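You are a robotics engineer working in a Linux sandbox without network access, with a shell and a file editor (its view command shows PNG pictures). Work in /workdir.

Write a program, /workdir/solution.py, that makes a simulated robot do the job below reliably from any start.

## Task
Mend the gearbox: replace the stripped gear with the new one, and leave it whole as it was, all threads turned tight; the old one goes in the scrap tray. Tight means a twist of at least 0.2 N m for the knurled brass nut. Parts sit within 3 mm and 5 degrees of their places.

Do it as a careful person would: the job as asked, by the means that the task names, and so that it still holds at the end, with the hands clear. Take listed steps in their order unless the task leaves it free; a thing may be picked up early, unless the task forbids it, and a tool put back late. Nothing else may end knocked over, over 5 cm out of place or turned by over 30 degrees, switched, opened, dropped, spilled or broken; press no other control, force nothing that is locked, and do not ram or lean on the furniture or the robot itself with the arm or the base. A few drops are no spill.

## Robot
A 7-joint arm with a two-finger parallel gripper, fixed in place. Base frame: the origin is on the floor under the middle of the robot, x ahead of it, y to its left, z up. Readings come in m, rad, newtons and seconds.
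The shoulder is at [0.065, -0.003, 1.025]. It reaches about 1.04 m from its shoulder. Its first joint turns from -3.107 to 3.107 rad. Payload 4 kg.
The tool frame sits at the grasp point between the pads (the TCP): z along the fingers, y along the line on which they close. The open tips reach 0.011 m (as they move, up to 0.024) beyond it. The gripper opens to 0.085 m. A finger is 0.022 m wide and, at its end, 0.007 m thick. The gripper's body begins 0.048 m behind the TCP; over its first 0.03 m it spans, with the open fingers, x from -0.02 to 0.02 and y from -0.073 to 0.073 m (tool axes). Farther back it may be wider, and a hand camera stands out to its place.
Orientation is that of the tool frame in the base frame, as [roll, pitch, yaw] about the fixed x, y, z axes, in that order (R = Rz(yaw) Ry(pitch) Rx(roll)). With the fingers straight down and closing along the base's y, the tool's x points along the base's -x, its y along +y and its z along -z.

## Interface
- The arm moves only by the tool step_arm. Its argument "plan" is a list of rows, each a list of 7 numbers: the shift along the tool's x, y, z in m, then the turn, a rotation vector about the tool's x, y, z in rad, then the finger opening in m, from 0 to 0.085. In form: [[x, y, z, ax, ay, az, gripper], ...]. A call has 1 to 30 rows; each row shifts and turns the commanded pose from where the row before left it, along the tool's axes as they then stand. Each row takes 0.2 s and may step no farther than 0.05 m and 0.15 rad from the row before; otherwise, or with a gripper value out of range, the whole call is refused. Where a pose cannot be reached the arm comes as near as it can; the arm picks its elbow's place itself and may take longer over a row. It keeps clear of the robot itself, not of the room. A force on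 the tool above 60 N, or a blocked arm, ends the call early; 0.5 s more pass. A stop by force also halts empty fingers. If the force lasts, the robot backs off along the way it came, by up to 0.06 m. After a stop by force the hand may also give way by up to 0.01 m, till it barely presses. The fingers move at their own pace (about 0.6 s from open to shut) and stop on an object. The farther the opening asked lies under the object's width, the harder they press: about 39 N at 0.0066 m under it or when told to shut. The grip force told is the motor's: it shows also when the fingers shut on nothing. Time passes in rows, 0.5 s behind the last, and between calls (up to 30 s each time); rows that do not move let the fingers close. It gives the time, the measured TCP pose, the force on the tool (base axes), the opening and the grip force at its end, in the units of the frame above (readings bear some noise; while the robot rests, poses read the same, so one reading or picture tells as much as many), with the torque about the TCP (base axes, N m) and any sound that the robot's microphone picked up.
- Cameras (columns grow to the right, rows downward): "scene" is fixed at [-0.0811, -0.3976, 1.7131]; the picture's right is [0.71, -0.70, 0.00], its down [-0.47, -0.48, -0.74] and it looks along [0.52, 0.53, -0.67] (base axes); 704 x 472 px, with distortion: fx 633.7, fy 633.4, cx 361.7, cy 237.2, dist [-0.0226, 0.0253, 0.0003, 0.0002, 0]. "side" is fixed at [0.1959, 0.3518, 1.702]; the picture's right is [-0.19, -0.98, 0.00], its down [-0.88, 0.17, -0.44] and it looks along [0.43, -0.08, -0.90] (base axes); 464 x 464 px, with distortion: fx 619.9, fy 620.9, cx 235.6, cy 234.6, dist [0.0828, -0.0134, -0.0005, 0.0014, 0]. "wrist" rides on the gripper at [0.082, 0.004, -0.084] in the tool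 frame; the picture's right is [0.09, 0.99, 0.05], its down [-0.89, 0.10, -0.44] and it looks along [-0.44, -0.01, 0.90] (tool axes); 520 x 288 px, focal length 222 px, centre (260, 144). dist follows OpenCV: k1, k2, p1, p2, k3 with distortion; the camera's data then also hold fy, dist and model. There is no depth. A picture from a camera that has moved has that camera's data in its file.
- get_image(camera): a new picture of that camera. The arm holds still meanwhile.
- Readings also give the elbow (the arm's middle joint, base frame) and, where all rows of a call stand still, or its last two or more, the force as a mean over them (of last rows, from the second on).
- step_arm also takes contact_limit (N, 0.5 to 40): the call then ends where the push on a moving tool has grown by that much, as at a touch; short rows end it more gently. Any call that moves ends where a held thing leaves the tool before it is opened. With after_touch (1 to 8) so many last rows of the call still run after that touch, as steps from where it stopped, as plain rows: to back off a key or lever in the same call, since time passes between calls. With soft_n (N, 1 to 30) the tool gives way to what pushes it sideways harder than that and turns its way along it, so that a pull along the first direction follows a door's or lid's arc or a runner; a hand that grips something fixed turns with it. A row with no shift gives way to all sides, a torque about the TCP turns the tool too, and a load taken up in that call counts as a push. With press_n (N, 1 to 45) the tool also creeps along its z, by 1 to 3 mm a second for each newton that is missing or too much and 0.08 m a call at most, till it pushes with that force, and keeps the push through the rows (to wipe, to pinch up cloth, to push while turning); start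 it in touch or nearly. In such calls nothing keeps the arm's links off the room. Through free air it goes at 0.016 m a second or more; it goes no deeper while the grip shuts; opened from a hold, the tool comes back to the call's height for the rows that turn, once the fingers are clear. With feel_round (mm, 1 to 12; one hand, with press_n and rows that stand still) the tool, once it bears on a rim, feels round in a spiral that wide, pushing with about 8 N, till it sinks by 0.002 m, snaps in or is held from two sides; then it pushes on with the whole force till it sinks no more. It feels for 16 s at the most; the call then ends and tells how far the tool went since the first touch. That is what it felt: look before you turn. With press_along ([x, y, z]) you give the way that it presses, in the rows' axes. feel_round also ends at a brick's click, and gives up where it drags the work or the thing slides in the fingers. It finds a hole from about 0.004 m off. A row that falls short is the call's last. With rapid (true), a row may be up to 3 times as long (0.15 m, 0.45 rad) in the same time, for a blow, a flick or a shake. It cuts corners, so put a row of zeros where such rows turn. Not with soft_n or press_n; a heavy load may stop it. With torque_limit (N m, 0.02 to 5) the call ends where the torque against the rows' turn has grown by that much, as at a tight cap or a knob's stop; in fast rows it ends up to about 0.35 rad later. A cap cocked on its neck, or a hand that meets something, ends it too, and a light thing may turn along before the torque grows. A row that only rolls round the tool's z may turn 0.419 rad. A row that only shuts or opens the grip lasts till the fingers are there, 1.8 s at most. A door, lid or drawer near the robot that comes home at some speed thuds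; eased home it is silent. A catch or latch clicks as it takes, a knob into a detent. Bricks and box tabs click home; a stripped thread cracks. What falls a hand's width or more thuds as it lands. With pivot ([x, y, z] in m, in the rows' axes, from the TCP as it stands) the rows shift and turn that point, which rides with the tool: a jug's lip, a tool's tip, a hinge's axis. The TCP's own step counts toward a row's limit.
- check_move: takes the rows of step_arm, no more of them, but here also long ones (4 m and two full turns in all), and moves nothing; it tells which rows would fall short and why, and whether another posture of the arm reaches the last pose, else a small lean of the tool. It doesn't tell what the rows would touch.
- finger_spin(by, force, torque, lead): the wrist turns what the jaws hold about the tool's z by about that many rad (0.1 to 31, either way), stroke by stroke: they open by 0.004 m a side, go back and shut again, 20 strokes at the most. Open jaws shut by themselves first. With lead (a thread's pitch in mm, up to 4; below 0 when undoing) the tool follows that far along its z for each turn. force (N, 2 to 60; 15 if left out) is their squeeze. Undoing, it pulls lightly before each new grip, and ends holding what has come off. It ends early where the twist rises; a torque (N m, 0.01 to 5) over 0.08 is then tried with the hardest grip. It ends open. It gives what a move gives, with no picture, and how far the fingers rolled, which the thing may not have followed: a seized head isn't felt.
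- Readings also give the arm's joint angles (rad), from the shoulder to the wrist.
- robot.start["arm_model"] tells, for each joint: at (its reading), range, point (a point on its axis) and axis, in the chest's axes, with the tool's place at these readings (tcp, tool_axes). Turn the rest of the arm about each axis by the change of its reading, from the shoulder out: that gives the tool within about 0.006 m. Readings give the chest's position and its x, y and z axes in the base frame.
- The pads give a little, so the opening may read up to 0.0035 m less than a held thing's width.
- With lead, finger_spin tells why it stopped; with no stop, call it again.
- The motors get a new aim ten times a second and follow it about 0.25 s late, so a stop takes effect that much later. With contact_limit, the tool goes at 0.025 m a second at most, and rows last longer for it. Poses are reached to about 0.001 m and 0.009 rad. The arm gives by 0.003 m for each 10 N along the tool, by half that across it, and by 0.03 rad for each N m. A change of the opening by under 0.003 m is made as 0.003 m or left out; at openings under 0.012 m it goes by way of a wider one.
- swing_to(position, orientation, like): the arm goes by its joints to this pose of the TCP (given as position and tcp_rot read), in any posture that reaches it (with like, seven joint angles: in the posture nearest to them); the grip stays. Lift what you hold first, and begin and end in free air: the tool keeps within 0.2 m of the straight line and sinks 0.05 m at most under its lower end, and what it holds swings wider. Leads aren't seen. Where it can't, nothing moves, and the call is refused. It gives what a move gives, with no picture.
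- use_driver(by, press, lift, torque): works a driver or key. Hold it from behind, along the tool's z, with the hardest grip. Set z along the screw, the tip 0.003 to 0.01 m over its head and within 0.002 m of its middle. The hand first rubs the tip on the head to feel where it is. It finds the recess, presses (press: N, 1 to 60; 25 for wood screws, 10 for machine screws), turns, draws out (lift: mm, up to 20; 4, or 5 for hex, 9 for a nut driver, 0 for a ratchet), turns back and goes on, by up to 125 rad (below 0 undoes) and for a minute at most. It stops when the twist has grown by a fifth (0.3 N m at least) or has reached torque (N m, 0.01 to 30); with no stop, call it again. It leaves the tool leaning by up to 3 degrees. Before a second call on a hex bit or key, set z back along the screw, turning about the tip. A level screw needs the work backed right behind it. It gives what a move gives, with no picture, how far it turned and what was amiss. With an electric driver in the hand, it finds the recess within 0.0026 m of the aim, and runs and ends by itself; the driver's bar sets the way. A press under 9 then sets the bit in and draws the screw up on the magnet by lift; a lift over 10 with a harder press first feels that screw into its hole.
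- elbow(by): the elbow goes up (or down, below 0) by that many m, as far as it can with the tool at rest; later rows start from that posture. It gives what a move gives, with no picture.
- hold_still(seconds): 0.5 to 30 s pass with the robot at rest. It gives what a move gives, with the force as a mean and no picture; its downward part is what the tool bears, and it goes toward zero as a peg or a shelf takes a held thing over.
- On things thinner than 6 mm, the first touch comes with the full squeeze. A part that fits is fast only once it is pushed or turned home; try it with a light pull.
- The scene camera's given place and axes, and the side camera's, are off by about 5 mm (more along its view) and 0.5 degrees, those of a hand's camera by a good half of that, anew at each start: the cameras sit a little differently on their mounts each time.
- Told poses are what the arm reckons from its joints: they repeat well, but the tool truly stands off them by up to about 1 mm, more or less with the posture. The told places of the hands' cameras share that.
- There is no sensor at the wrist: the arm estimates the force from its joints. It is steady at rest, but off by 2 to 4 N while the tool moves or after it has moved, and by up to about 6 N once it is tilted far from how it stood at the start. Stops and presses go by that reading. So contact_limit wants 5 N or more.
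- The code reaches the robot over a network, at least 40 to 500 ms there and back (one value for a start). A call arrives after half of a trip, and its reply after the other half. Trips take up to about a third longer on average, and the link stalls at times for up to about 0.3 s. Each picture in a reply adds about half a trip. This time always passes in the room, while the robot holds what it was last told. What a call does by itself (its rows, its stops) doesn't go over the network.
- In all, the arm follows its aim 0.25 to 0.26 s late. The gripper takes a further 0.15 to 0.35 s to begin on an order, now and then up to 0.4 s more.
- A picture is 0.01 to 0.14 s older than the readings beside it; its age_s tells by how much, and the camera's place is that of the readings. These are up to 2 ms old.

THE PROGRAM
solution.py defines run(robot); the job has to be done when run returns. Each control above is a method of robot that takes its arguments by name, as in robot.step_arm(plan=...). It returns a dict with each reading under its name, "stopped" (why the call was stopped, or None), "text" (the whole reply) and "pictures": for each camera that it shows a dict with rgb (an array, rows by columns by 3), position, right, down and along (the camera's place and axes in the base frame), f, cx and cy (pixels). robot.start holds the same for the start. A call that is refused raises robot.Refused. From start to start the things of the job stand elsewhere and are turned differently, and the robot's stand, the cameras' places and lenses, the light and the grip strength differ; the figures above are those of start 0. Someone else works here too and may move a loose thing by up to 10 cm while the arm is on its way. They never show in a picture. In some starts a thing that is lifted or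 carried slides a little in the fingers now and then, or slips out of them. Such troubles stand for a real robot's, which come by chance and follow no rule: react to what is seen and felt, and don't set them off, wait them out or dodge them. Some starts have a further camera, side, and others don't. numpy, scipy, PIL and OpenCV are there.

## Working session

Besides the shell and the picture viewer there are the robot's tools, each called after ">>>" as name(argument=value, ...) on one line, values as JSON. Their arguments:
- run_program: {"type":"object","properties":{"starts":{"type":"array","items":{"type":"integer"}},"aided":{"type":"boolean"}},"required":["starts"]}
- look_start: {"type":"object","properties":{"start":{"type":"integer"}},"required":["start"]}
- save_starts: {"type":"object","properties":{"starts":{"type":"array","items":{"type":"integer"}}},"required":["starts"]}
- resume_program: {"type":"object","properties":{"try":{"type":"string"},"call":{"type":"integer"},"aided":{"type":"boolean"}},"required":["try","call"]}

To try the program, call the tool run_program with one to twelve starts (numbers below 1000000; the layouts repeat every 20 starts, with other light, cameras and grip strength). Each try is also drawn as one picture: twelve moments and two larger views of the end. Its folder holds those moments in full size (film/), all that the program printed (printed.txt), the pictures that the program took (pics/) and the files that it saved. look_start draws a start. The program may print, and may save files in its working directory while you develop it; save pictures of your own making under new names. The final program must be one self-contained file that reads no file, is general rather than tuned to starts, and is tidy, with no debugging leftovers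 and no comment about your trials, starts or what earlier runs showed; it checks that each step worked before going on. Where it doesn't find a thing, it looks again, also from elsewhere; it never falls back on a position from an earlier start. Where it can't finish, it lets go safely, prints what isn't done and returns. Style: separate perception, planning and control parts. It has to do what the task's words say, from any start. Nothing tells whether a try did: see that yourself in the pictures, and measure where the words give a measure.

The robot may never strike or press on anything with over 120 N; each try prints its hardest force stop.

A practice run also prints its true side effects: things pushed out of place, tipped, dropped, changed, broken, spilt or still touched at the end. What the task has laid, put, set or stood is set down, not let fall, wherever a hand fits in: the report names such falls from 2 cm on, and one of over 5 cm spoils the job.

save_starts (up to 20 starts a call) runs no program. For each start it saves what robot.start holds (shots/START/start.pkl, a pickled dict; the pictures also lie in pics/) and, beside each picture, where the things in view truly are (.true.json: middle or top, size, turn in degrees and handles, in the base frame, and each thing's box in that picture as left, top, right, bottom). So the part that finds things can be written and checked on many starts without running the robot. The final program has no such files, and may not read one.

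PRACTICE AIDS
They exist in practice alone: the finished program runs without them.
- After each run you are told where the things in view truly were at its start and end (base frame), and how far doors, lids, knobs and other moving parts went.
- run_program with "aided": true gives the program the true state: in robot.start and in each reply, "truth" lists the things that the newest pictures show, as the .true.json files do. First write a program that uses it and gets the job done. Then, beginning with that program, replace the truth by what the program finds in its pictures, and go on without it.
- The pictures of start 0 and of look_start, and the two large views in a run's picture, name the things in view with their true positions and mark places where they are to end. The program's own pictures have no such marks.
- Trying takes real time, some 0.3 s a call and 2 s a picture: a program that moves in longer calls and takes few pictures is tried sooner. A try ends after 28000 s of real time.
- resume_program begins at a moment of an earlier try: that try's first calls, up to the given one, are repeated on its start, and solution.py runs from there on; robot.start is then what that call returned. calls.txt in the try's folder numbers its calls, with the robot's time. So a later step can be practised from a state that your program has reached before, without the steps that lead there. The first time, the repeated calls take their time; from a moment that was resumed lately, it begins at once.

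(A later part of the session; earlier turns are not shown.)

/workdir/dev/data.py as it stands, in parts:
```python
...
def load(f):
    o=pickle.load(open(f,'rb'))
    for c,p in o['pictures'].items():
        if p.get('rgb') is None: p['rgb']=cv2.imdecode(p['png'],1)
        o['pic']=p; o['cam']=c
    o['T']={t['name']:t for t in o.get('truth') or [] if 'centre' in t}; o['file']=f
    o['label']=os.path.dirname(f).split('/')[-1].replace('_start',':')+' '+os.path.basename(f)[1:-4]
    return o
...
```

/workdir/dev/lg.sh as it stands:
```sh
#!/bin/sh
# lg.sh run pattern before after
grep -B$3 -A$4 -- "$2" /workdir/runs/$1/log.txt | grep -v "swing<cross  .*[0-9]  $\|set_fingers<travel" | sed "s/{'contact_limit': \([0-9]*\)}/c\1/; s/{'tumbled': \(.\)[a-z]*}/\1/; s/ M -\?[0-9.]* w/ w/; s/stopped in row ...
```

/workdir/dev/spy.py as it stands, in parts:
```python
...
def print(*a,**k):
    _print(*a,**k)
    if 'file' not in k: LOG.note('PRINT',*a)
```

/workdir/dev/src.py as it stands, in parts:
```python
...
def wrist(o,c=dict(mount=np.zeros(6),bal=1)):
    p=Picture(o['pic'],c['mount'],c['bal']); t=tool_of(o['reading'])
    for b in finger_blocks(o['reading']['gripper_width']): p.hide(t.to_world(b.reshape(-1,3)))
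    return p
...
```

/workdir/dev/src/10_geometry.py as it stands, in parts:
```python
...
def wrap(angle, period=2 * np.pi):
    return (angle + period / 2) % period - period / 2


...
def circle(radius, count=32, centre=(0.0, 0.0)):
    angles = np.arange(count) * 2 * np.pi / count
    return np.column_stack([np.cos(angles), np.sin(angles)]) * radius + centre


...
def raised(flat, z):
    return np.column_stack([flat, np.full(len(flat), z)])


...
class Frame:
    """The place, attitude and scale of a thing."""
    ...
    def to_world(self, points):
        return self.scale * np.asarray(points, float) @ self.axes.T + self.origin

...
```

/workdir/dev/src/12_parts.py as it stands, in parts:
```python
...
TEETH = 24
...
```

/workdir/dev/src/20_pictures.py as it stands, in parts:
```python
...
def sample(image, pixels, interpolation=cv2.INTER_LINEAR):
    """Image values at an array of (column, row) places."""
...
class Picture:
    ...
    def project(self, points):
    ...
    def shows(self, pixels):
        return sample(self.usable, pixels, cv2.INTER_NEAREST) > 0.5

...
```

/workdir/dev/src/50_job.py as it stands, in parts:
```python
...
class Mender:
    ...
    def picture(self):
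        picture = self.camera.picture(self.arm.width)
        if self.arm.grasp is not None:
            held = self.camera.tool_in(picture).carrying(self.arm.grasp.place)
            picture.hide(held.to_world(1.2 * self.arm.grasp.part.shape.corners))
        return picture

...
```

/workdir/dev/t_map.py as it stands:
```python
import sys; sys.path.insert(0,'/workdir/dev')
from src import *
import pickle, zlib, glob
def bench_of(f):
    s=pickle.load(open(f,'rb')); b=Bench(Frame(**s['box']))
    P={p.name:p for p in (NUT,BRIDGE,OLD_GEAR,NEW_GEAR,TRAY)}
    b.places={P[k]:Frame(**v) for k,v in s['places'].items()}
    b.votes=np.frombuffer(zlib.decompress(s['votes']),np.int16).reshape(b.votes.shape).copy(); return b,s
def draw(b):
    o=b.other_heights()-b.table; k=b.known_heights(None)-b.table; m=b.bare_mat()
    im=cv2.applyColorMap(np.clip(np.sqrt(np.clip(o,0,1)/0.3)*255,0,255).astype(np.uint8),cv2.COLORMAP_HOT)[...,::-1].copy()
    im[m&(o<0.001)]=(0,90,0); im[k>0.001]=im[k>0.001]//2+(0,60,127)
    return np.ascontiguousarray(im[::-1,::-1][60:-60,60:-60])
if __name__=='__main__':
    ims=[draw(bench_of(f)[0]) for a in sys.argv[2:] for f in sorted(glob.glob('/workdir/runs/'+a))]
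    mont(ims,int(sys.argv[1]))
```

View /workdir/view/a.png

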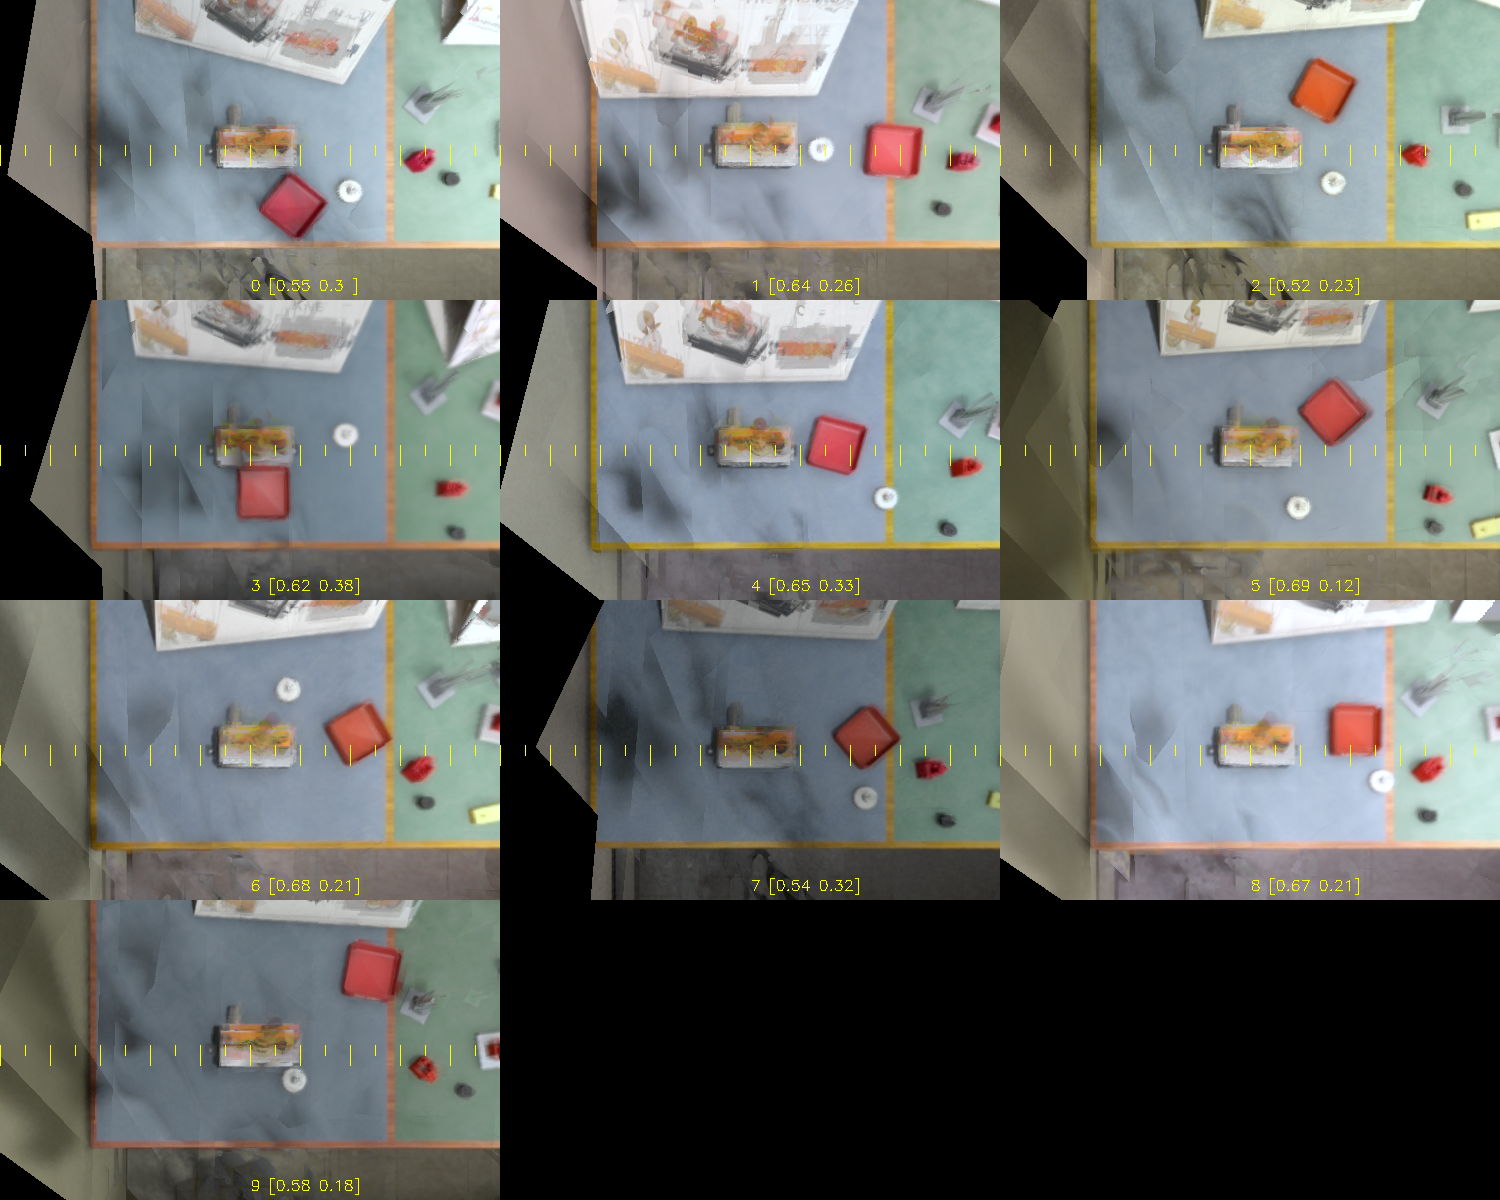

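```bash
cd /workdir; for s in 7 9 27 1 0; do echo "=== $s"; grep "PRINT\|BRING\|best_match.*T\|on_stud\|# grasp\|feel_round\|press_and\|left the tool" runs/015_start$s/log.txt | sed "s/{'tumbled': \(.\)[a-z]*}/\1/; s/{'press_n[^}]*}//; s/ F \[.*w/ w/; s/, /,/g" | cut -c1-130 | grep -B2 -A6 "PRINT Try"; done
```

```text
=== 7
  # grasp brass nut  ('[541.9 317.2 833.7 y94 t180]','G[-0.0 -0.0 16.5 y-180 t180]') 0.0s
56 328.9 swing_to swing<cross  [0.4424,0.4553,0.8554] [3.14,0.004,1.595] w the measured one
  # PRINT Trying again: the brass nut is not between the pads.
  # best_match brass nut T (0.7634,'[443.5 453.9 754.9 y-1 t2]') 1.8s
  # === BRING bearing bridge park
  # grasp bearing bridge  ('[541.3 324.7 821.9 y94 t180]','G[0.0 -0.0 19.3 y-180 t180]') 0.0s
78 362.0  cross<travel  [0.4212,0.3372,0.8538] [3.138,-0.004,1.644] w the measured one
  # PRINT Trying again: the bearing bridge is not between the pads.
  # best_match bearing bridge T (0.829,'[405.4 334.3 750.0 y-86 t0]') 5.2s
  # === BRING stripped gear scrap
  # grasp stripped gear  ('[541.9 317.2 811.2 y94 t180]','G[-0.0 -0.0 29.6 y-180 t180]') 0.1s
  # === BRING new gear fit
  # best_match new gear T (0.2288,'[443.0 -35.4 748.7 y-1 t37]') 1.7s
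  # best_match new gear T (0.359,'[433.1 -79.8 741.9 y-0 t175]') 1.7s
=== 9
  # grasp brass nut  ('[585.2 178.0 830.8 y85 t180]','G[0.0 0.0 16.4 y180 t180]') 0.0s
55 265.1 swing_to swing<cross  [0.5849,0.0702,0.853] [-3.14,0.002,-0.145] w the measured one
  # PRINT Trying again: the brass nut is not between the pads.
  # best_match brass nut T (0.7531,'[615.5 58.1 746.1 y0 t178]') 2.3s
  # === BRING bearing bridge park
  # grasp bearing bridge  ('[585.9 185.6 818.7 y85 t180]','G[-0.0 0.0 19.2 y180 t180]') 0.0s
  # === BRING stripped gear scrap
  # grasp stripped gear  ('[585.2 178.0 807.9 y85 t180]','G[0.0 0.0 29.7 y180 t180]') 0.1s
  # === BRING new gear fit
--
  # best_match brass nut T (0.4038,'[705.6 -56.4 747.6 y57 t152]') 1.9s
  # grasp brass nut  ('[612.3 61.7 769.2 y130 t150]','G[7.3 0.0 21.9 y125 t30]') 0.1s
  # PRINT Trying again: the brass nut has to be gripped anew,squarely.
  # best_match brass nut T (0.5719,'[459.4 114.7 754.1 y26 t90]') 1.8s
  # grasp brass nut  ('[457.4 118.8 772.6 y116 t150]','G[5.3 -0.0 18.3 y106 t120]') 0.0s
  # PRINT Trying again: the brass nut has to be gripped anew,squarely.
  # best_match brass nut T (0.8343,'[463.5 105.6 753.5 y3 t40]') 2.1s
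  # grasp brass nut  ('[460.4 108.1 772.1 y89 t158]','G[3.9 -0.2 18.6 y89 t161]') 0.0s
  # PRINT Trying again: the brass nut has to be gripped anew,squarely.
276 570.4  cross<travel  [0.4934,0.0331,0.7876] [3.088,-0.161,1.508] w the measured one
  # best_match brass nut T (0.7994,'[483.2 60.6 751.7 y-0 t2]') 2.1s
  # grasp brass nut  ('[483.2 60.7 768.2 y85 t180]','G[0.0 0.0 16.4 y86 t180]') 0.0s
  # PRINT Trying again: the brass nut has slid in the fingers.
  # best_match brass nut T (0.7812,'[505.6 18.1 751.9 y0 t1]') 2.1s
  # grasp brass nut  ('[505.7 18.2 768.2 y85 t180]','G[-0.0 0.0 16.4 y85 t180]') 0.0s
327 635.1  press_and_turn<start_thread  [0.5849,0.1782,0.8366] [-3.14,-0.002,0.182] w 0.0243 43.3  
  # on_stud brass nut  [585.3 177.9 814.7 y-94 t1] 0.0s
  # === BRING stripped gear scrap
  # PRINT Done: the gearbox is mended and the stripped gear lies in the tray.
=== 27
  # grasp bearing bridge  ('[541.4 324.7 822.0 y94 t180]','G[-0.0 -0.0 19.3 y180 t180]') 0.0s
80 382.9  feel_to<lift_free {'contact_limit': 25} [0.5411,0.3249,0.8523] [3.14,0.002,1.642] w the measured one
  # PRINT Trying again: the bearing bridge is not between the pads.
  # on_stud bearing bridge  [541.4 324.1 802.2 y-85 t2] 0.0s
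  # grasp bearing bridge  ('[541.4 324.7 822.0 y94 t180]','G[-0.0 -0.0 19.3 y180 t180]') 0.0s
  # best_match bearing bridge T (0.8616,'[421.4 337.6 750.0 y-86 t0]') 4.7s
  # === BRING stripped gear scrap
  # grasp stripped gear  ('[541.9 317.2 811.3 y94 t180]','G[-0.0 -0.0 29.6 y-180 t180]') 0.1s
  # === BRING new gear fit
--
  # best_match bearing bridge T (0.8645,'[421.4 337.5 750.3 y-86 t0]') 4.5s
  # grasp bearing bridge  ('[421.4 337.6 771.0 y94 t180]','G[-0.0 0.0 20.2 y-180 t180]') 0.0s
  # PRINT Trying again: the bearing bridge has slid in the fingers.
  # best_match bearing bridge T (0.8421,'[422.3 337.2 750.3 y-86 t2]') 4.9s
  # grasp bearing bridge  ('[422.4 337.3 771.0 y94 t180]','G[-0.0 0.0 20.2 y180 t180]') 0.0s
  # on_stud bearing bridge  [541.4 324.6 802.7 y-86 t2] 0.0s
  # === BRING brass nut screw_on
  # grasp brass nut  ('[441.3 458.0 772.1 y94 t180]','G[-0.0 0.0 16.5 y94 t180]') 0.0s
259 650.2  press_and_turn<start_thread  [0.5423,0.3173,0.8399] [3.142,-0.004,0.338] w 0.024 46.1  
=== 1
  # grasp bearing bridge  ('[635.6 270.8 812.0 y87 t180]','G[-0.0 0.0 19.0 y-180 t180]') 0.0s
85 385.3  feel_to<lift_free {'contact_limit': 25} [0.6356,0.2706,0.8429] [3.142,0.0,1.519] w the measured one
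  # PRINT Trying again: the bearing bridge is not between the pads.
  # on_stud bearing bridge  [635.5 269.8 791.7 y-93 t1] 0.0s
  # grasp bearing bridge  ('[635.6 270.8 812.0 y87 t180]','G[-0.0 0.0 19.0 y-180 t180]') 0.0s
  # best_match bearing bridge T (0.9093,'[535.1 343.5 738.2 y-93 t2]') 5.1s
  # === BRING stripped gear scrap
  # grasp stripped gear  ('[635.2 263.0 800.8 y57 t180]','G[0.0 0.0 29.7 y150 t180]') 0.1s
  # best_match stripped gear T (0.9917,'[615.6 -9.1 741.8 y-0 t0]') 1.8s
=== 0
  # === BRING bearing bridge fit
  # grasp bearing bridge  ('[453.9 443.2 764.4 y62 t180]','G[0.0 0.0 20.2 y-180 t180]') 0.0s
  # PRINT Trying again: the bearing bridge has slid in the fingers.
  # grasp bearing bridge  ('[433.2 402.6 764.4 y92 t180]','G[0.0 -0.0 20.2 y180 t180]') 0.0s
  # on_stud bearing bridge  [554.0 310.4 796.3 y-88 t0] 0.0s
  # === BRING brass nut screw_on
  # grasp brass nut  ('[593.8 123.4 765.4 y92 t180]','G[0.0 0.0 16.4 y92 t180]') 0.0s
250 507.8  press_and_turn<start_thread  [0.5545,0.3032,0.8333] [-3.137,0.001,0.3] w 0.0243 37.9  
  # on_stud brass nut  [554.4 303.3 810.7 y-88 t1] 0.0s
```

```bash
cd /workdir && dev/lg.sh 015_start9 "BRING brass nut screw_on" 0 128 215 | grep -v "rise<travel\|PIC.*look_at wrist $"
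```

```text
  # === BRING brass nut screw_on
208 466.4  cross<travel  [0.6331,-0.0143,0.8268] [3.14,0.0,1.483] F [-0.5,-0.3,0.2] w 0.0848 0.0  
211 469.5  cross<travel  [0.5462,0.0383,0.8266] [3.138,0.0,1.485] F [0.6,-1.0,-0.3] w 0.0848 0.2  
  # best_match brass nut F (0.6661,'[615.3 58.2 746.6 y1 t180]') 0.1s
  # best_match brass nut T (0.4038,'[705.6 -56.4 747.6 y57 t152]') 1.9s
  # grasp brass nut  ('[612.3 61.7 769.2 y130 t150]','G[7.3 0.0 21.9 y125 t30]') 0.1s
217 PIC 45 take wrist 
  # tracked brass nut  [615.2 58.4 746.6 y1 t180] 0.0s
218 480.7  feel_to<take c6 [0.6123,0.0615,0.7692] [-3.14,0.522,2.267] F [0.2,-1.0,-0.6] w 0.0383 0.0  
219 481.9  set_fingers<close_on  [0.6121,0.0613,0.7691] [-3.14,0.522,2.267] F [0.4,-1.1,-0.3] w 0.0251 37.7  
220 PIC 46 shift_of_load wrist knurled[0.615,0.058,0.749]y136t180
  # shift_in_hand brass nut  -0.0001 0.0s
221 483.2  feel_to<lift_free c25 [0.6123,0.0622,0.7776] [3.141,0.522,2.267] F [0.6,-1.3,-0.9] w 0.0251 37.6  
  # PRINT Trying again: the brass nut has to be gripped anew,squarely.
222 484.4  feel_to<lift_free c25 [0.6121,0.062,0.7848] [-3.14,0.522,2.267] F [0.5,-2.0,-1.3] w 0.0251 37.9  
  # parking  [474.8 97.5 763.0 y115 t119] 0.1s
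227 494.4  travel<park  [0.4748,0.0974,0.7792] [3.14,-1.059,2.011] F [0.5,-0.3,0.9] w 0.0251 37.6  
228 497.5  lower_to<park c6 [0.4748,0.0974,0.7631] [3.14,-1.058,2.011] F [0.4,-0.6,1.4] w 0.0251 37.5  TOUCH
229 498.7  set_fingers<let_go  [0.4748,0.0974,0.763] [3.14,-1.058,2.011] F [0.4,-0.5,0.7] w 0.0389 0.0  
230 500.1  release<park  [0.4742,0.0973,0.7883] [3.14,-1.058,2.011] F [1.3,-1.9,0.7] w 0.0389 0.0  
236 509.2  cross<travel  [0.396,0.0982,0.8391] [3.138,0.001,1.485] F [0.3,-2.1,-0.4] w 0.0853 0.1  
  # best_match brass nut F (0.2339,'[460.3 114.5 751.8 y-0 t0]') 0.1s
  # best_match brass nut T (0.5719,'[459.4 114.7 754.1 y26 t90]') 1.8s
  # grasp brass nut  ('[457.4 118.8 772.6 y116 t150]','G[5.3 -0.0 18.3 y106 t120]') 0.0s
242 518.1  travel<take  [0.4573,0.119,0.801] [3.138,0.523,2.013] F [-0.2,-1.7,-1.8] w 0.0383 0.0  
243 519.1  feel_to<travel c6 [0.4569,0.1189,0.7973] [3.14,0.523,2.013] F [-0.9,-1.5,-1.9] w 0.0383 0.1  
244 PIC 49 take wrist knurled[0.46,0.113,0.754]y-155t90
  # tracked brass nut  [459.4 114.2 754.1 y25 t90] 0.0s
245 521.7  feel_to<take c6 [0.4581,0.1186,0.7724] [3.138,0.524,2.002] F [-0.8,-1.6,-1.5] w 0.0383 0.3  
246 522.9  set_fingers<close_on  [0.4571,0.1187,0.7723] [3.138,0.524,2.002] F [-0.9,-1.4,-1.4] w 0.0243 35.5  
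247 PIC 50 shift_of_load wrist knurled[0.46,0.113,0.754]y-155t90
  # shift_in_hand brass nut  -0.0002 0.0s
248 524.3  feel_to<lift_free c25 [0.4573,0.1181,0.7802] [3.138,0.524,2.002] F [-1.6,-1.0,-3.1] w 0.0243 35.8  
  # PRINT Trying again: the brass nut has to be gripped anew,squarely.
249 525.5  feel_to<lift_free c25 [0.4574,0.1183,0.7885] [3.138,0.524,2.0] F [-1.3,-1.4,-2.9] w 0.0243 35.7  
  # parking  [463.6 79.8 763.1 y85 t120] 0.1s
253 537.8  travel<park  [0.4642,0.08,0.7787] [3.142,-1.059,1.485] F [0.5,-0.5,-0.5] w 0.0243 35.8  
254 540.7  lower_to<park c6 [0.4638,0.0798,0.7633] [3.14,-1.058,1.487] F [1.0,-0.7,0.7] w 0.0243 35.9  TOUCH
255 541.9  set_fingers<let_go  [0.4638,0.0798,0.7633] [3.14,-1.058,1.487] F [1.1,-0.5,0.1] w 0.0383 0.1  
256 543.3  release<park  [0.4637,0.0801,0.7883] [3.14,-1.058,1.487] F [-0.7,-0.4,-0.2] w 0.0383 0.1  
262 552.7  cross<travel  [0.396,0.0781,0.8387] [3.14,-0.003,1.483] F [0.1,-0.2,-0.6] w 0.0853 0.1  
  # best_match brass nut F (0.5551,'[462.8 108.1 751.8 y0 t0]') 0.0s
  # best_match brass nut T (0.8343,'[463.5 105.6 753.5 y3 t40]') 2.1s
  # grasp brass nut  ('[460.4 108.1 772.1 y89 t158]','G[3.9 -0.2 18.6 y89 t161]') 0.0s
266 558.5  cross<travel  [0.4612,0.1083,0.804] [2.967,0.342,1.553] F [0.1,-1.0,-0.3] w 0.0389 0.0  
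268 561.0  travel<take  [0.4604,0.1085,0.8032] [2.963,0.344,1.553] F [0.9,-1.2,-2.0] w 0.0389 0.1  
269 562.2  feel_to<travel c6 [0.4603,0.1082,0.797] [2.965,0.344,1.553] F [0.6,-1.2,-1.6] w 0.0389 0.1  
270 PIC 53 take wrist knurled[0.464,0.104,0.751]y-149t40
  # tracked brass nut  [463.3 106.1 753.5 y2 t40] 0.0s
271 564.8  feel_to<take c6 [0.4604,0.1092,0.7718] [2.964,0.344,1.536] F [-0.3,0.0,-0.6] w 0.0389 0.0  
272 566.0  set_fingers<close_on  [0.4604,0.1092,0.7719] [2.964,0.344,1.536] F [-0.3,-0.1,-0.4] w 0.0248 35.8  
273 PIC 54 shift_of_load wrist knurled[0.464,0.104,0.751]y-149t41
  # shift_in_hand brass nut  0.0005 0.0s
274 567.4  feel_to<lift_free c25 [0.4606,0.1083,0.7796] [2.965,0.344,1.536] F [1.2,-0.2,-1.8] w 0.0248 35.5  
  # PRINT Trying again: the brass nut has to be gripped anew,squarely.
275 568.6  feel_to<lift_free c25 [0.4602,0.1086,0.7881] [2.964,0.342,1.534] F [0.8,0.0,-1.6] w 0.0248 35.4  
  # parking  [504.4 8.4 768.1 y85 t161] 0.1s
276 570.4  cross<travel  [0.4934,0.0331,0.7876] [3.088,-0.161,1.508] F [-0.3,-1.0,0.1] w 0.0157 0.1  the held thing left the tool; the commanded pose is now the measured one
277 571.5  set_fingers<let_go  [0.4933,0.0334,0.7875] [3.088,-0.163,1.508] F [0.0,-0.6,0.0] w 0.0389 0.0  
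278 573.0  release<free_hand  [0.4937,0.0329,0.8125] [3.088,-0.163,1.508] F [-1.2,0.4,-0.4] w 0.0389 0.0  
280 575.8  cross<travel  [0.5135,-0.0354,0.8328] [3.14,-0.002,1.484] F [0.3,-0.5,-0.8] w 0.0853 0.1  
283 579.1  cross<travel  [0.4257,0.02,0.8333] [3.14,-0.003,1.483] F [0.0,-0.2,-0.2] w 0.0853 0.1  
  # best_match brass nut F (0.7975,'[483.2 60.7 751.8 y-1 t0]') 0.1s
  # best_match brass nut T (0.7994,'[483.2 60.6 751.7 y-0 t2]') 2.1s
  # grasp brass nut  ('[483.2 60.7 768.2 y85 t180]','G[0.0 0.0 16.4 y86 t180]') 0.0s
287 585.1  cross<travel  [0.4838,0.0607,0.7986] [-3.141,0.003,1.483] F [0.5,-1.3,-1.3] w 0.0389 0.0  
289 586.7  travel<take  [0.4839,0.0608,0.7934] [3.138,0.0,1.484] F [0.7,-1.1,-0.8] w 0.0389 0.0  
290 PIC 57 take wrist knurled[0.483,0.061,0.749]y-135t0
  # tracked brass nut  [483.4 60.5 751.8 y-0 t0] 0.0s
291 589.3  feel_to<take c6 [0.4836,0.0601,0.7683] [3.14,0.0,1.484] F [0.3,-0.4,-0.5] w 0.0389 0.2  
292 591.2  set_fingers<close_on  [0.4837,0.0601,0.7683] [3.14,0.0,1.484] F [0.2,-0.3,-0.6] w 0.0248 43.0  
293 PIC 58 shift_of_load wrist knurled[0.484,0.061,0.749]y-135t0
  # shift_in_hand brass nut  0.0 0.0s
294 592.6  feel_to<lift_free c25 [0.4832,0.06,0.7763] [3.138,0.0,1.484] F [0.3,-0.9,-1.7] w 0.0248 43.2  
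  # seating  [585.2 177.6 830.9 y85 t180] 0.0s
296 595.8  cross<travel  [0.5854,0.178,0.8545] [3.14,0.0,1.484] F [0.6,-1.3,-0.2] w 0.0243 42.7  
298 PIC 59 shift_of_load wrist bearing[0.586,0.186,0.8]y-95t0 knurled[0.585,0.179,0.838]y-139t0
  # shift_in_hand brass nut  -0.0021 0.0s
  # PRINT Trying again: the brass nut has slid in the fingers.
299 598.0  feel_to<lift_free c25 [0.585,0.1774,0.8636] [3.138,0.0,1.484] F [0.7,-1.8,-0.6] w 0.0243 42.0  
  # parking  [505.2 17.6 768.3 y85 t180] 0.1s
300 599.9  cross<travel  [0.505,0.0175,0.853] [3.138,-0.002,1.484] F [-0.8,-1.4,-0.5] w 0.0243 42.5  
302 602.1  travel<park  [0.5047,0.0176,0.7838] [3.14,0.0,1.484] F [0.8,0.3,-1.7] w 0.0243 42.0  
303 604.9  lower_to<park c6 [0.5052,0.0176,0.7659] [3.14,0.0,1.484] F [-0.3,-0.9,-0.8] w 0.0243 41.7  TOUCH
304 606.1  set_fingers<let_go  [0.5052,0.0176,0.7659] [3.14,0.0,1.484] F [-0.3,-0.8,-1.3] w 0.0392 0.0  
305 607.5  release<park  [0.5052,0.0172,0.7909] [3.14,0.0,1.484] F [1.1,-0.7,-1.1] w 0.0392 0.1  
```

```bash
cd /workdir && dev/lg.sh 015_start7 "BRING new gear" 0 72 170 | grep -v "rise<travel"
```

```text
  # === BRING new gear fit
120 424.8  cross<travel  [0.5009,0.0204,0.8301] [3.138,0.0,1.644] F [0.5,1.7,-1.2] w 0.0851 0.1  
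122 PIC 24 look_at wrist 
123 427.7  cross<travel  [0.4106,0.0609,0.831] [3.138,0.006,1.644] F [1.6,-0.5,-2.5] w 0.0851 0.0  
125 PIC 25 look_at wrist 
  # best_match new gear F (0.1837,'[430.9 -57.4 761.1 y-0 t180]') 0.2s
  # best_match new gear T (0.2288,'[443.0 -35.4 748.7 y-1 t37]') 1.7s
126 432.9  cross<travel  [0.5205,0.0313,0.9409] [3.141,0.002,1.644] F [1.1,0.5,-2.0] w 0.0851 0.1  
128 PIC 26 look_at wrist 
129 436.1  cross<travel  [0.3679,0.101,0.9408] [3.138,0.005,1.644] F [1.5,0.3,-1.1] w 0.0851 0.1  
131 PIC 27 look_at wrist 
  # best_match new gear F (0.2447,'[437.0 -74.2 750.3 y0 t0]') 0.2s
  # best_match new gear T (0.359,'[433.1 -79.8 741.9 y-0 t175]') 1.7s
132 441.5  cross<travel  [0.5105,0.0252,0.8798] [-3.14,0.002,1.644] F [0.1,0.2,-1.1] w 0.0851 0.2  
134 PIC 28 look_at wrist 
135 444.7  cross<travel  [0.3908,0.0795,0.8801] [3.14,0.003,1.644] F [1.1,-1.5,-1.2] w 0.0851 0.0  
137 PIC 29 look_at wrist 
  # best_match new gear F (0.3439,'[432.4 -60.1 761.1 y-0 t180]') 0.2s
  # best_match new gear T (0.4691,'[635.3 -8.0 747.6 y7 t51]') 1.8s
138 450.3  rise<survey  [0.3908,0.0789,1.0647] [3.14,0.003,1.644] F [0.9,0.5,-1.7] w 0.0851 0.0  
139 453.4  cross<survey  [0.5458,0.4029,1.0643] [-3.14,0.005,1.644] F [0.6,0.5,-0.9] w 0.0851 0.0  
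141 PIC 30 survey wrist 
142 456.5  cross<survey  [0.4535,0.455,1.0654] [3.138,0.006,1.642] F [2.6,1.0,-1.2] w 0.0851 0.0  
144 PIC 31 survey wrist 
145 459.9  cross<survey  [0.4404,0.2751,1.0645] [3.14,0.0,1.644] F [1.7,-0.2,-1.2] w 0.0851 0.0  
147 PIC 32 survey wrist 
148 463.5  cross<survey  [0.4795,0.0901,1.0645] [3.141,0.0,1.644] F [1.0,0.8,-0.7] w 0.0851 0.1  
150 PIC 33 survey wrist 
151 466.8  cross<survey  [0.615,0.1006,1.0648] [-3.138,0.003,1.642] F [0.3,-0.1,-1.3] w 0.0851 0.1  
153 PIC 34 survey wrist 
154 469.9  cross<survey  [0.6045,0.2537,1.0639] [3.142,0.007,1.644] F [-0.1,-1.2,-0.5] w 0.0851 0.0  
156 PIC 35 survey wrist 
  # best_match new gear F (0.8321,'[464.4 177.9 750.3 y0 t0]') 0.4s
157 474.7  cross<travel  [0.5016,0.1114,0.8302] [3.14,0.002,1.644] F [0.6,0.2,0.8] w 0.0851 0.1  
159 PIC 36 look_at wrist 
160 477.7  cross<travel  [0.411,0.1528,0.8303] [3.14,0.003,1.644] F [0.0,0.4,-0.6] w 0.0851 0.1  
162 PIC 37 look_at wrist 
  # best_match new gear F (0.9709,'[464.5 177.8 750.3 y-0 t0]') 0.2s
  # best_match scrap tray F (0.3478,'[579.9 98.7 756.8 y44 t0]') 0.1s
  # grasp new gear  ('[464.5 177.8 779.9 y94 t180]','G[0.0 0.0 29.6 y94 t180]') 0.1s
164 482.3  cross<travel  [0.4645,0.178,0.823] [-3.14,0.003,1.644] F [0.3,0.1,0.1] w 0.0331 0.1  
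166 484.3  travel<take  [0.4646,0.1781,0.8049] [-3.142,0.003,1.644] F [1.5,-0.2,0.2] w 0.0331 0.1  
167 PIC 38 take wrist 
  # tracked new gear  [464.7 178.1 750.3 y-1 t0] 0.0s
168 487.3  feel_to<take c6 [0.4648,0.178,0.7796] [3.14,-0.002,1.629] F [-0.2,1.2,-0.4] w 0.0331 0.2  
169 488.9  set_fingers<close_on  [0.4648,0.1782,0.7794] [3.14,0.0,1.63] F [-0.5,0.9,-0.2] w 0.0179 40.4  
170 PIC 39 shift_of_load wrist 
  # shift_in_hand new gear  -0.0001 0.0s
171 490.7  feel_to<lift_free c25 [0.4646,0.1782,0.7883] [3.14,0.0,1.63] F [0.6,0.2,-2.9] w 0.0179 40.9  
  # seating  [541.9 317.3 811.0 y94 t180] 0.0s
173 494.2  cross<travel  [0.542,0.3179,0.8642] [-3.14,0.003,1.639] F [0.3,-1.5,-1.5] w 0.0179 40.3  
175 PIC 40 shift_of_load wrist 
  # shift_in_hand new gear  -0.0002 0.0s
176 500.1  feel_to<thread_on c8 [0.5418,0.3176,0.8194] [3.141,0.002,1.639] F [2.1,-0.9,1.7] w 0.0179 40.4  TOUCH
177 501.0  press_and_turn<thread_on {'press_n': 10} [0.5418,0.3175,0.8161] [3.138,0.0,1.773] F [1.4,1.4,0.6] w 0.0177 40.1  
```

```bash
cd /workdir && cat > dev/t_teeth.py <<'E'
import sys; sys.path.insert(0,'/workdir/dev')
from t_map import *
import re
def rip(picture,place,r=0.0225,z=0.002):
    pixels = picture.project(place.to_world(raised(circle(r, 8 * TEETH), z)))
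    light = np.log(sample(picture.rgb, pixels) + 5)
    ripple = np.tanh((light - ndimage.uniform_filter1d(light, 8, axis=0, mode="wrap")) / 0.03)
    s = np.fft.fft(ripple * picture.shows(pixels)[:, None], axis=0, norm="forward")[TEETH]
    return s[np.abs(s).argmax()]*np.pi/2
for run in sorted(glob.glob('/workdir/runs/015_start*')):
    b,st=bench_of(sorted(glob.glob(run+'/state*.pkl'))[0]); L=open(run+'/log.txt').read().split('\n')
    for i,l in enumerate(L):
        m=re.match(r'  # tracked new gear  \[(\S+) (\S+) (\S+)',l)
        if not m: continue
        n=int(L[i-1].split()[2]); P=Frame(np.array(m.groups(),float)/1e3,scale=b.gearbox.scale); out=[]
        os_=[load(glob.glob(run+'/p%03d_*'%k)[0]) for k in (n-2,n-1,n)]
        ty=[o['T']['new gear']['yaw'] for o in os_ if 'new gear' in o['T']]
        if not ty: continue
        for o in os_:
            for r,z in ((0.0225,0.002),(0.023,0.004)):
                c=rip(wrist(o,st),P,r,z); out.append('%.2f %5.1f'%(abs(c),wrap(np.degrees(-np.angle(c)/TEETH)-ty[0],15)))
        print(run[-7:],' | '.join(out))
E
python3 dev/t_teeth.py; grep -c "press_and_turn<thread_on\|feel_round" runs/015*/log.txt; grep -h -A1 "feel_to<thread_on" runs/015_start[0-4]/log.txt | cut -c1-150 | grep -v "^--"
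```

```text
_start0 0.79  -7.3 | 0.96  -7.4 | 0.87  -7.4 | 0.51  -7.3 | 0.64  -7.0 | 0.85  -7.4
_start1 0.94   7.0 | 0.93   7.0 | 0.29   7.0 | 0.72   6.6 | 0.68   6.8 | 0.82   6.9
_start2 0.92   7.3 | 0.96   7.3 | 0.94  -7.5 | 0.67  -7.3 | 0.56   7.4 | 0.79   7.5
start27 0.99   7.2 | 0.96   7.4 | 0.85   6.5 | 0.83   6.6 | 0.65   7.5 | 0.91   7.2
start29 0.90   7.1 | 0.90   7.0 | 0.73   6.5 | 0.67   6.5 | 0.35  -7.4 | 0.60   7.2
_start3 0.95   6.6 | 1.01   7.0 | 0.79   6.9 | 0.86   6.9 | 0.76   6.8 | 0.88   6.7
_start4 0.97   7.5 | 0.94  -7.2 | 0.60  -7.3 | 0.58  -7.1 | 0.69  -7.4 | 0.85  -7.4
_start5 0.77   7.5 | 0.91  -7.4 | 0.79   7.2 | 0.86   7.3 | 0.64   7.3 | 0.90   7.5
_start6 0.92   7.4 | 0.91   7.2 | 0.68   6.8 | 0.66   7.2 | 0.72   7.4 | 0.73   7.4
_start8 0.84  -7.3 | 0.95  -7.1 | 0.60  -7.5 | 0.73   7.4 | 0.74  -7.3 | 0.85  -7.3
runs/015_start0/log.txt:2
runs/015_start1/log.txt:0
runs/015_start2/log.txt:1
runs/015_start27/log.txt:1
runs/015_start29/log.txt:3
runs/015_start3/log.txt:0
runs/015_start4/log.txt:2
runs/015_start5/log.txt:5
runs/015_start6/log.txt:0
runs/015_start7/log.txt:1
runs/015_start8/log.txt:0
runs/015_start9/log.txt:1
156 396.2  feel_to<thread_on {'contact_limit': 8} [0.5543, 0.3029, 0.8112] [3.14, 0.002, 1.599] F [-1.6, 0.2, 2.1] M 0.04 w 0.0186 31.8  stopped in ro
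157 397.1  press_and_turn<thread_on {'press_n': 10} [0.5545, 0.303, 0.8099] [3.136, 0.002, 1.717] F [1.2, 2.7, 4.7] M -0.43 w 0.0186 32.4  
158 398.6  feel_to<thread_on {'contact_limit': 8} [0.5546, 0.3033, 0.809] [3.133, 0.004, 1.721] F [0.6, 2.6, -0.7] M -0.35 w 0.0186 32.6  stopped in r
159 399.7  press_and_turn<thread_on {'press_n': 10} [0.5543, 0.3035, 0.8051] [-3.141, -0.003, 1.475] F [-1.4, 0.4, 4.3] M 0.14 w 0.0179 29.6  
160 401.1  feel_to<thread_on {'contact_limit': 8} [0.5542, 0.3032, 0.805] [-3.14, 0.0, 1.473] F [-0.7, 0.4, -1.4] M 0.01 w 0.0179 29.7  stopped in row
161 402.3  set_fingers<let_go  [0.5542, 0.3032, 0.805] [-3.14, 0.0, 1.473] F [-0.4, 0.5, -2.0] M 0.01 w 0.0331 0.1  
220 471.6  feel_to<thread_on {'contact_limit': 8} [0.5541, 0.311, 0.8176] [-3.14, 0.002, 1.597] F [0.6, 0.2, 0.3] M -0.05 w 0.0213 34.0  stopped in ro
221 472.9  set_fingers<let_go  [0.5541, 0.311, 0.8175] [-3.14, 0.002, 1.597] F [0.9, 0.2, -0.8] M -0.04 w 0.0357 0.2  
249 505.1  feel_to<thread_on {'contact_limit': 8} [0.5546, 0.3032, 0.8336] [-3.14, 0.0, 1.599] F [0.8, 0.2, 1.3] M 0.02 w 0.0243 37.8  stopped in row 
250 507.8  press_and_turn<start_thread {'press_n': 5} [0.5545, 0.3032, 0.8333] [-3.137, 0.001, 0.3] F [-0.3, 0.7, 4.7] M -0.08 w 0.0243 37.9  
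176 520.2  feel_to<thread_on {'contact_limit': 8} [0.6354, 0.2633, 0.8014] [-3.14, 0.0, 0.998] F [-2.1, 1.8, 0.8] M -0.02 w 0.0192 35.5  stopped in ro
177 521.4  set_fingers<let_go  [0.6354, 0.2633, 0.8014] [-3.14, 0.0, 0.998] F [-1.8, 1.8, 0.4] M -0.02 w 0.034 0.0  
211 572.2  feel_to<thread_on {'contact_limit': 8} [0.636, 0.2711, 0.8143] [-3.142, 0.0, 1.519] F [-0.9, 0.9, 1.2] M 0.06 w 0.022 37.3  stopped in row 
212 573.4  set_fingers<let_go  [0.636, 0.2711, 0.8143] [-3.142, 0.0, 1.519] F [-0.8, 0.7, 1.0] M 0.07 w 0.036 0.0  
246 618.1  feel_to<thread_on {'contact_limit': 8} [0.6351, 0.2632, 0.8319] [-3.141, 0.0, 1.518] F [-1.9, 1.8, 1.8] M 0.0 w 0.0256 44.5  stopped in row
247 620.7  press_and_turn<start_thread {'press_n': 5} [0.6354, 0.2629, 0.8317] [-3.138, -0.002, 0.218] F [-3.2, 0.4, 6.0] M -0.02 w 0.0256 44.2  
142 503.5  feel_to<thread_on {'contact_limit': 8} [0.5215, 0.2299, 0.8195] [-3.14, 0.002, 1.656] F [-2.6, -0.5, -0.3] M 0.09 w 0.0191 34.2  stopped in
143 504.6  press_and_turn<thread_on {'press_n': 10} [0.5209, 0.2298, 0.8145] [-3.142, 0.004, 1.791] F [-1.8, -0.1, -0.6] M 0.06 w 0.0179 31.6  
144 506.3  feel_to<thread_on {'contact_limit': 8} [0.5207, 0.2301, 0.8115] [-3.142, 0.004, 1.791] F [-1.8, -0.2, -0.4] M 0.1 w 0.0179 47.0  stopped in
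145 508.0  set_fingers<let_go  [0.5207, 0.2301, 0.8115] [-3.142, 0.004, 1.791] F [-1.8, -0.2, -0.9] M 0.11 w 0.0331 0.0  
180 557.6  feel_to<thread_on {'contact_limit': 8} [0.5206, 0.2374, 0.8236] [3.14, 0.002, 1.66] F [-2.3, -1.3, -1.5] M 0.15 w 0.0216 37.5  stopped in r
181 559.1  set_fingers<let_go  [0.5207, 0.2374, 0.8236] [3.14, 0.002, 1.66] F [-2.0, -1.3, -1.6] M 0.15 w 0.0357 0.1  
210 599.8  feel_to<thread_on {'contact_limit': 8} [0.5208, 0.2298, 0.8414] [3.14, 0.0, 1.66] F [-1.2, -0.2, -0.9] M 0.15 w 0.0253 39.2  stopped in row
211 602.7  press_and_turn<start_thread {'press_n': 5} [0.5208, 0.2298, 0.8411] [-3.138, 0.0, 0.356] F [-4.2, -3.3, 4.6] M -0.04 w 0.0253 39.4  
142 394.1  feel_to<thread_on {'contact_limit': 8} [0.6186, 0.378, 0.8061] [3.141, -0.002, 1.662] F [-1.9, -0.2, 2.4] M -0.04 w 0.0189 39.7  stopped in
143 395.3  set_fingers<let_go  [0.6186, 0.378, 0.8061] [3.141, -0.002, 1.662] F [-1.7, -0.1, 2.1] M -0.04 w 0.0327 0.2  
177 435.2  feel_to<thread_on {'contact_limit': 8} [0.6182, 0.3848, 0.8182] [-3.141, -0.001, 1.662] F [-0.8, -0.6, 3.3] M -0.23 w 0.0207 37.6  stopped 
178 437.2  set_fingers<let_go  [0.6181, 0.3849, 0.8182] [-3.141, -0.003, 1.662] F [-0.7, -0.4, 3.0] M -0.24 w 0.0351 0.1  
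206 467.6  feel_to<thread_on {'contact_limit': 8} [0.6185, 0.3774, 0.8358] [-3.141, -0.002, 1.661] F [-0.9, 0.7, 2.9] M 0.15 w 0.024 43.0  stopped in 
207 470.3  press_and_turn<start_thread {'press_n': 5} [0.6184, 0.3774, 0.8356] [3.142, -0.005, 0.363] F [-0.3, 1.0, 4.7] M 0.01 w 0.024 43.4  
146 433.6  feel_to<thread_on {'contact_limit': 8} [0.6466, 0.3272, 0.8072] [3.138, -0.002, 1.618] F [-0.8, -0.9, 3.8] M 0.1 w 0.017 33.9  stopped in r
147 434.4  press_and_turn<thread_on {'press_n': 10} [0.6465, 0.3277, 0.8071] [-3.142, -0.002, 1.74] F [-3.7, -1.7, 7.0] M -0.29 w 0.0181 34.7  
148 435.8  feel_to<thread_on {'contact_limit': 8} [0.6465, 0.3277, 0.8071] [3.14, -0.004, 1.744] F [-1.6, -1.4, 2.8] M 0.04 w 0.0181 34.1  stopped in 
149 436.8  press_and_turn<thread_on {'press_n': 10} [0.6461, 0.3278, 0.8035] [-3.141, -0.002, 1.497] F [-1.4, 0.4, 5.2] M 0.3 w 0.017 32.8  
150 438.2  feel_to<thread_on {'contact_limit': 8} [0.6461, 0.3277, 0.8001] [3.14, 0.0, 1.494] F [-1.9, -0.3, 4.6] M 0.14 w 0.017 32.8  stopped in row 
151 439.4  set_fingers<let_go  [0.6461, 0.3272, 0.7997] [3.14, 0.0, 1.494] F [-1.9, -0.8, 2.6] M 0.16 w 0.0326 0.1  
183 471.5  feel_to<thread_on {'contact_limit': 8} [0.6457, 0.3345, 0.8118] [3.141, 0.001, 1.62] F [-1.8, -1.2, 2.7] M 0.14 w 0.0204 35.7  stopped in r
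184 472.7  set_fingers<let_go  [0.6456, 0.3345, 0.8117] [3.141, 0.0, 1.62] F [-1.9, -1.2, 2.3] M 0.15 w 0.0344 0.0  
213 502.1  feel_to<thread_on {'contact_limit': 8} [0.6463, 0.3277, 0.8285] [-3.142, 0.0, 1.621] F [-0.6, -1.3, 3.3] M 0.16 w 0.0233 40.5  stopped in r
214 504.6  press_and_turn<start_thread {'press_n': 5} [0.6466, 0.3274, 0.8284] [-3.14, -0.003, 0.316] F [0.8, 0.2, 5.4] M 0.13 w 0.0233 39.8  
```

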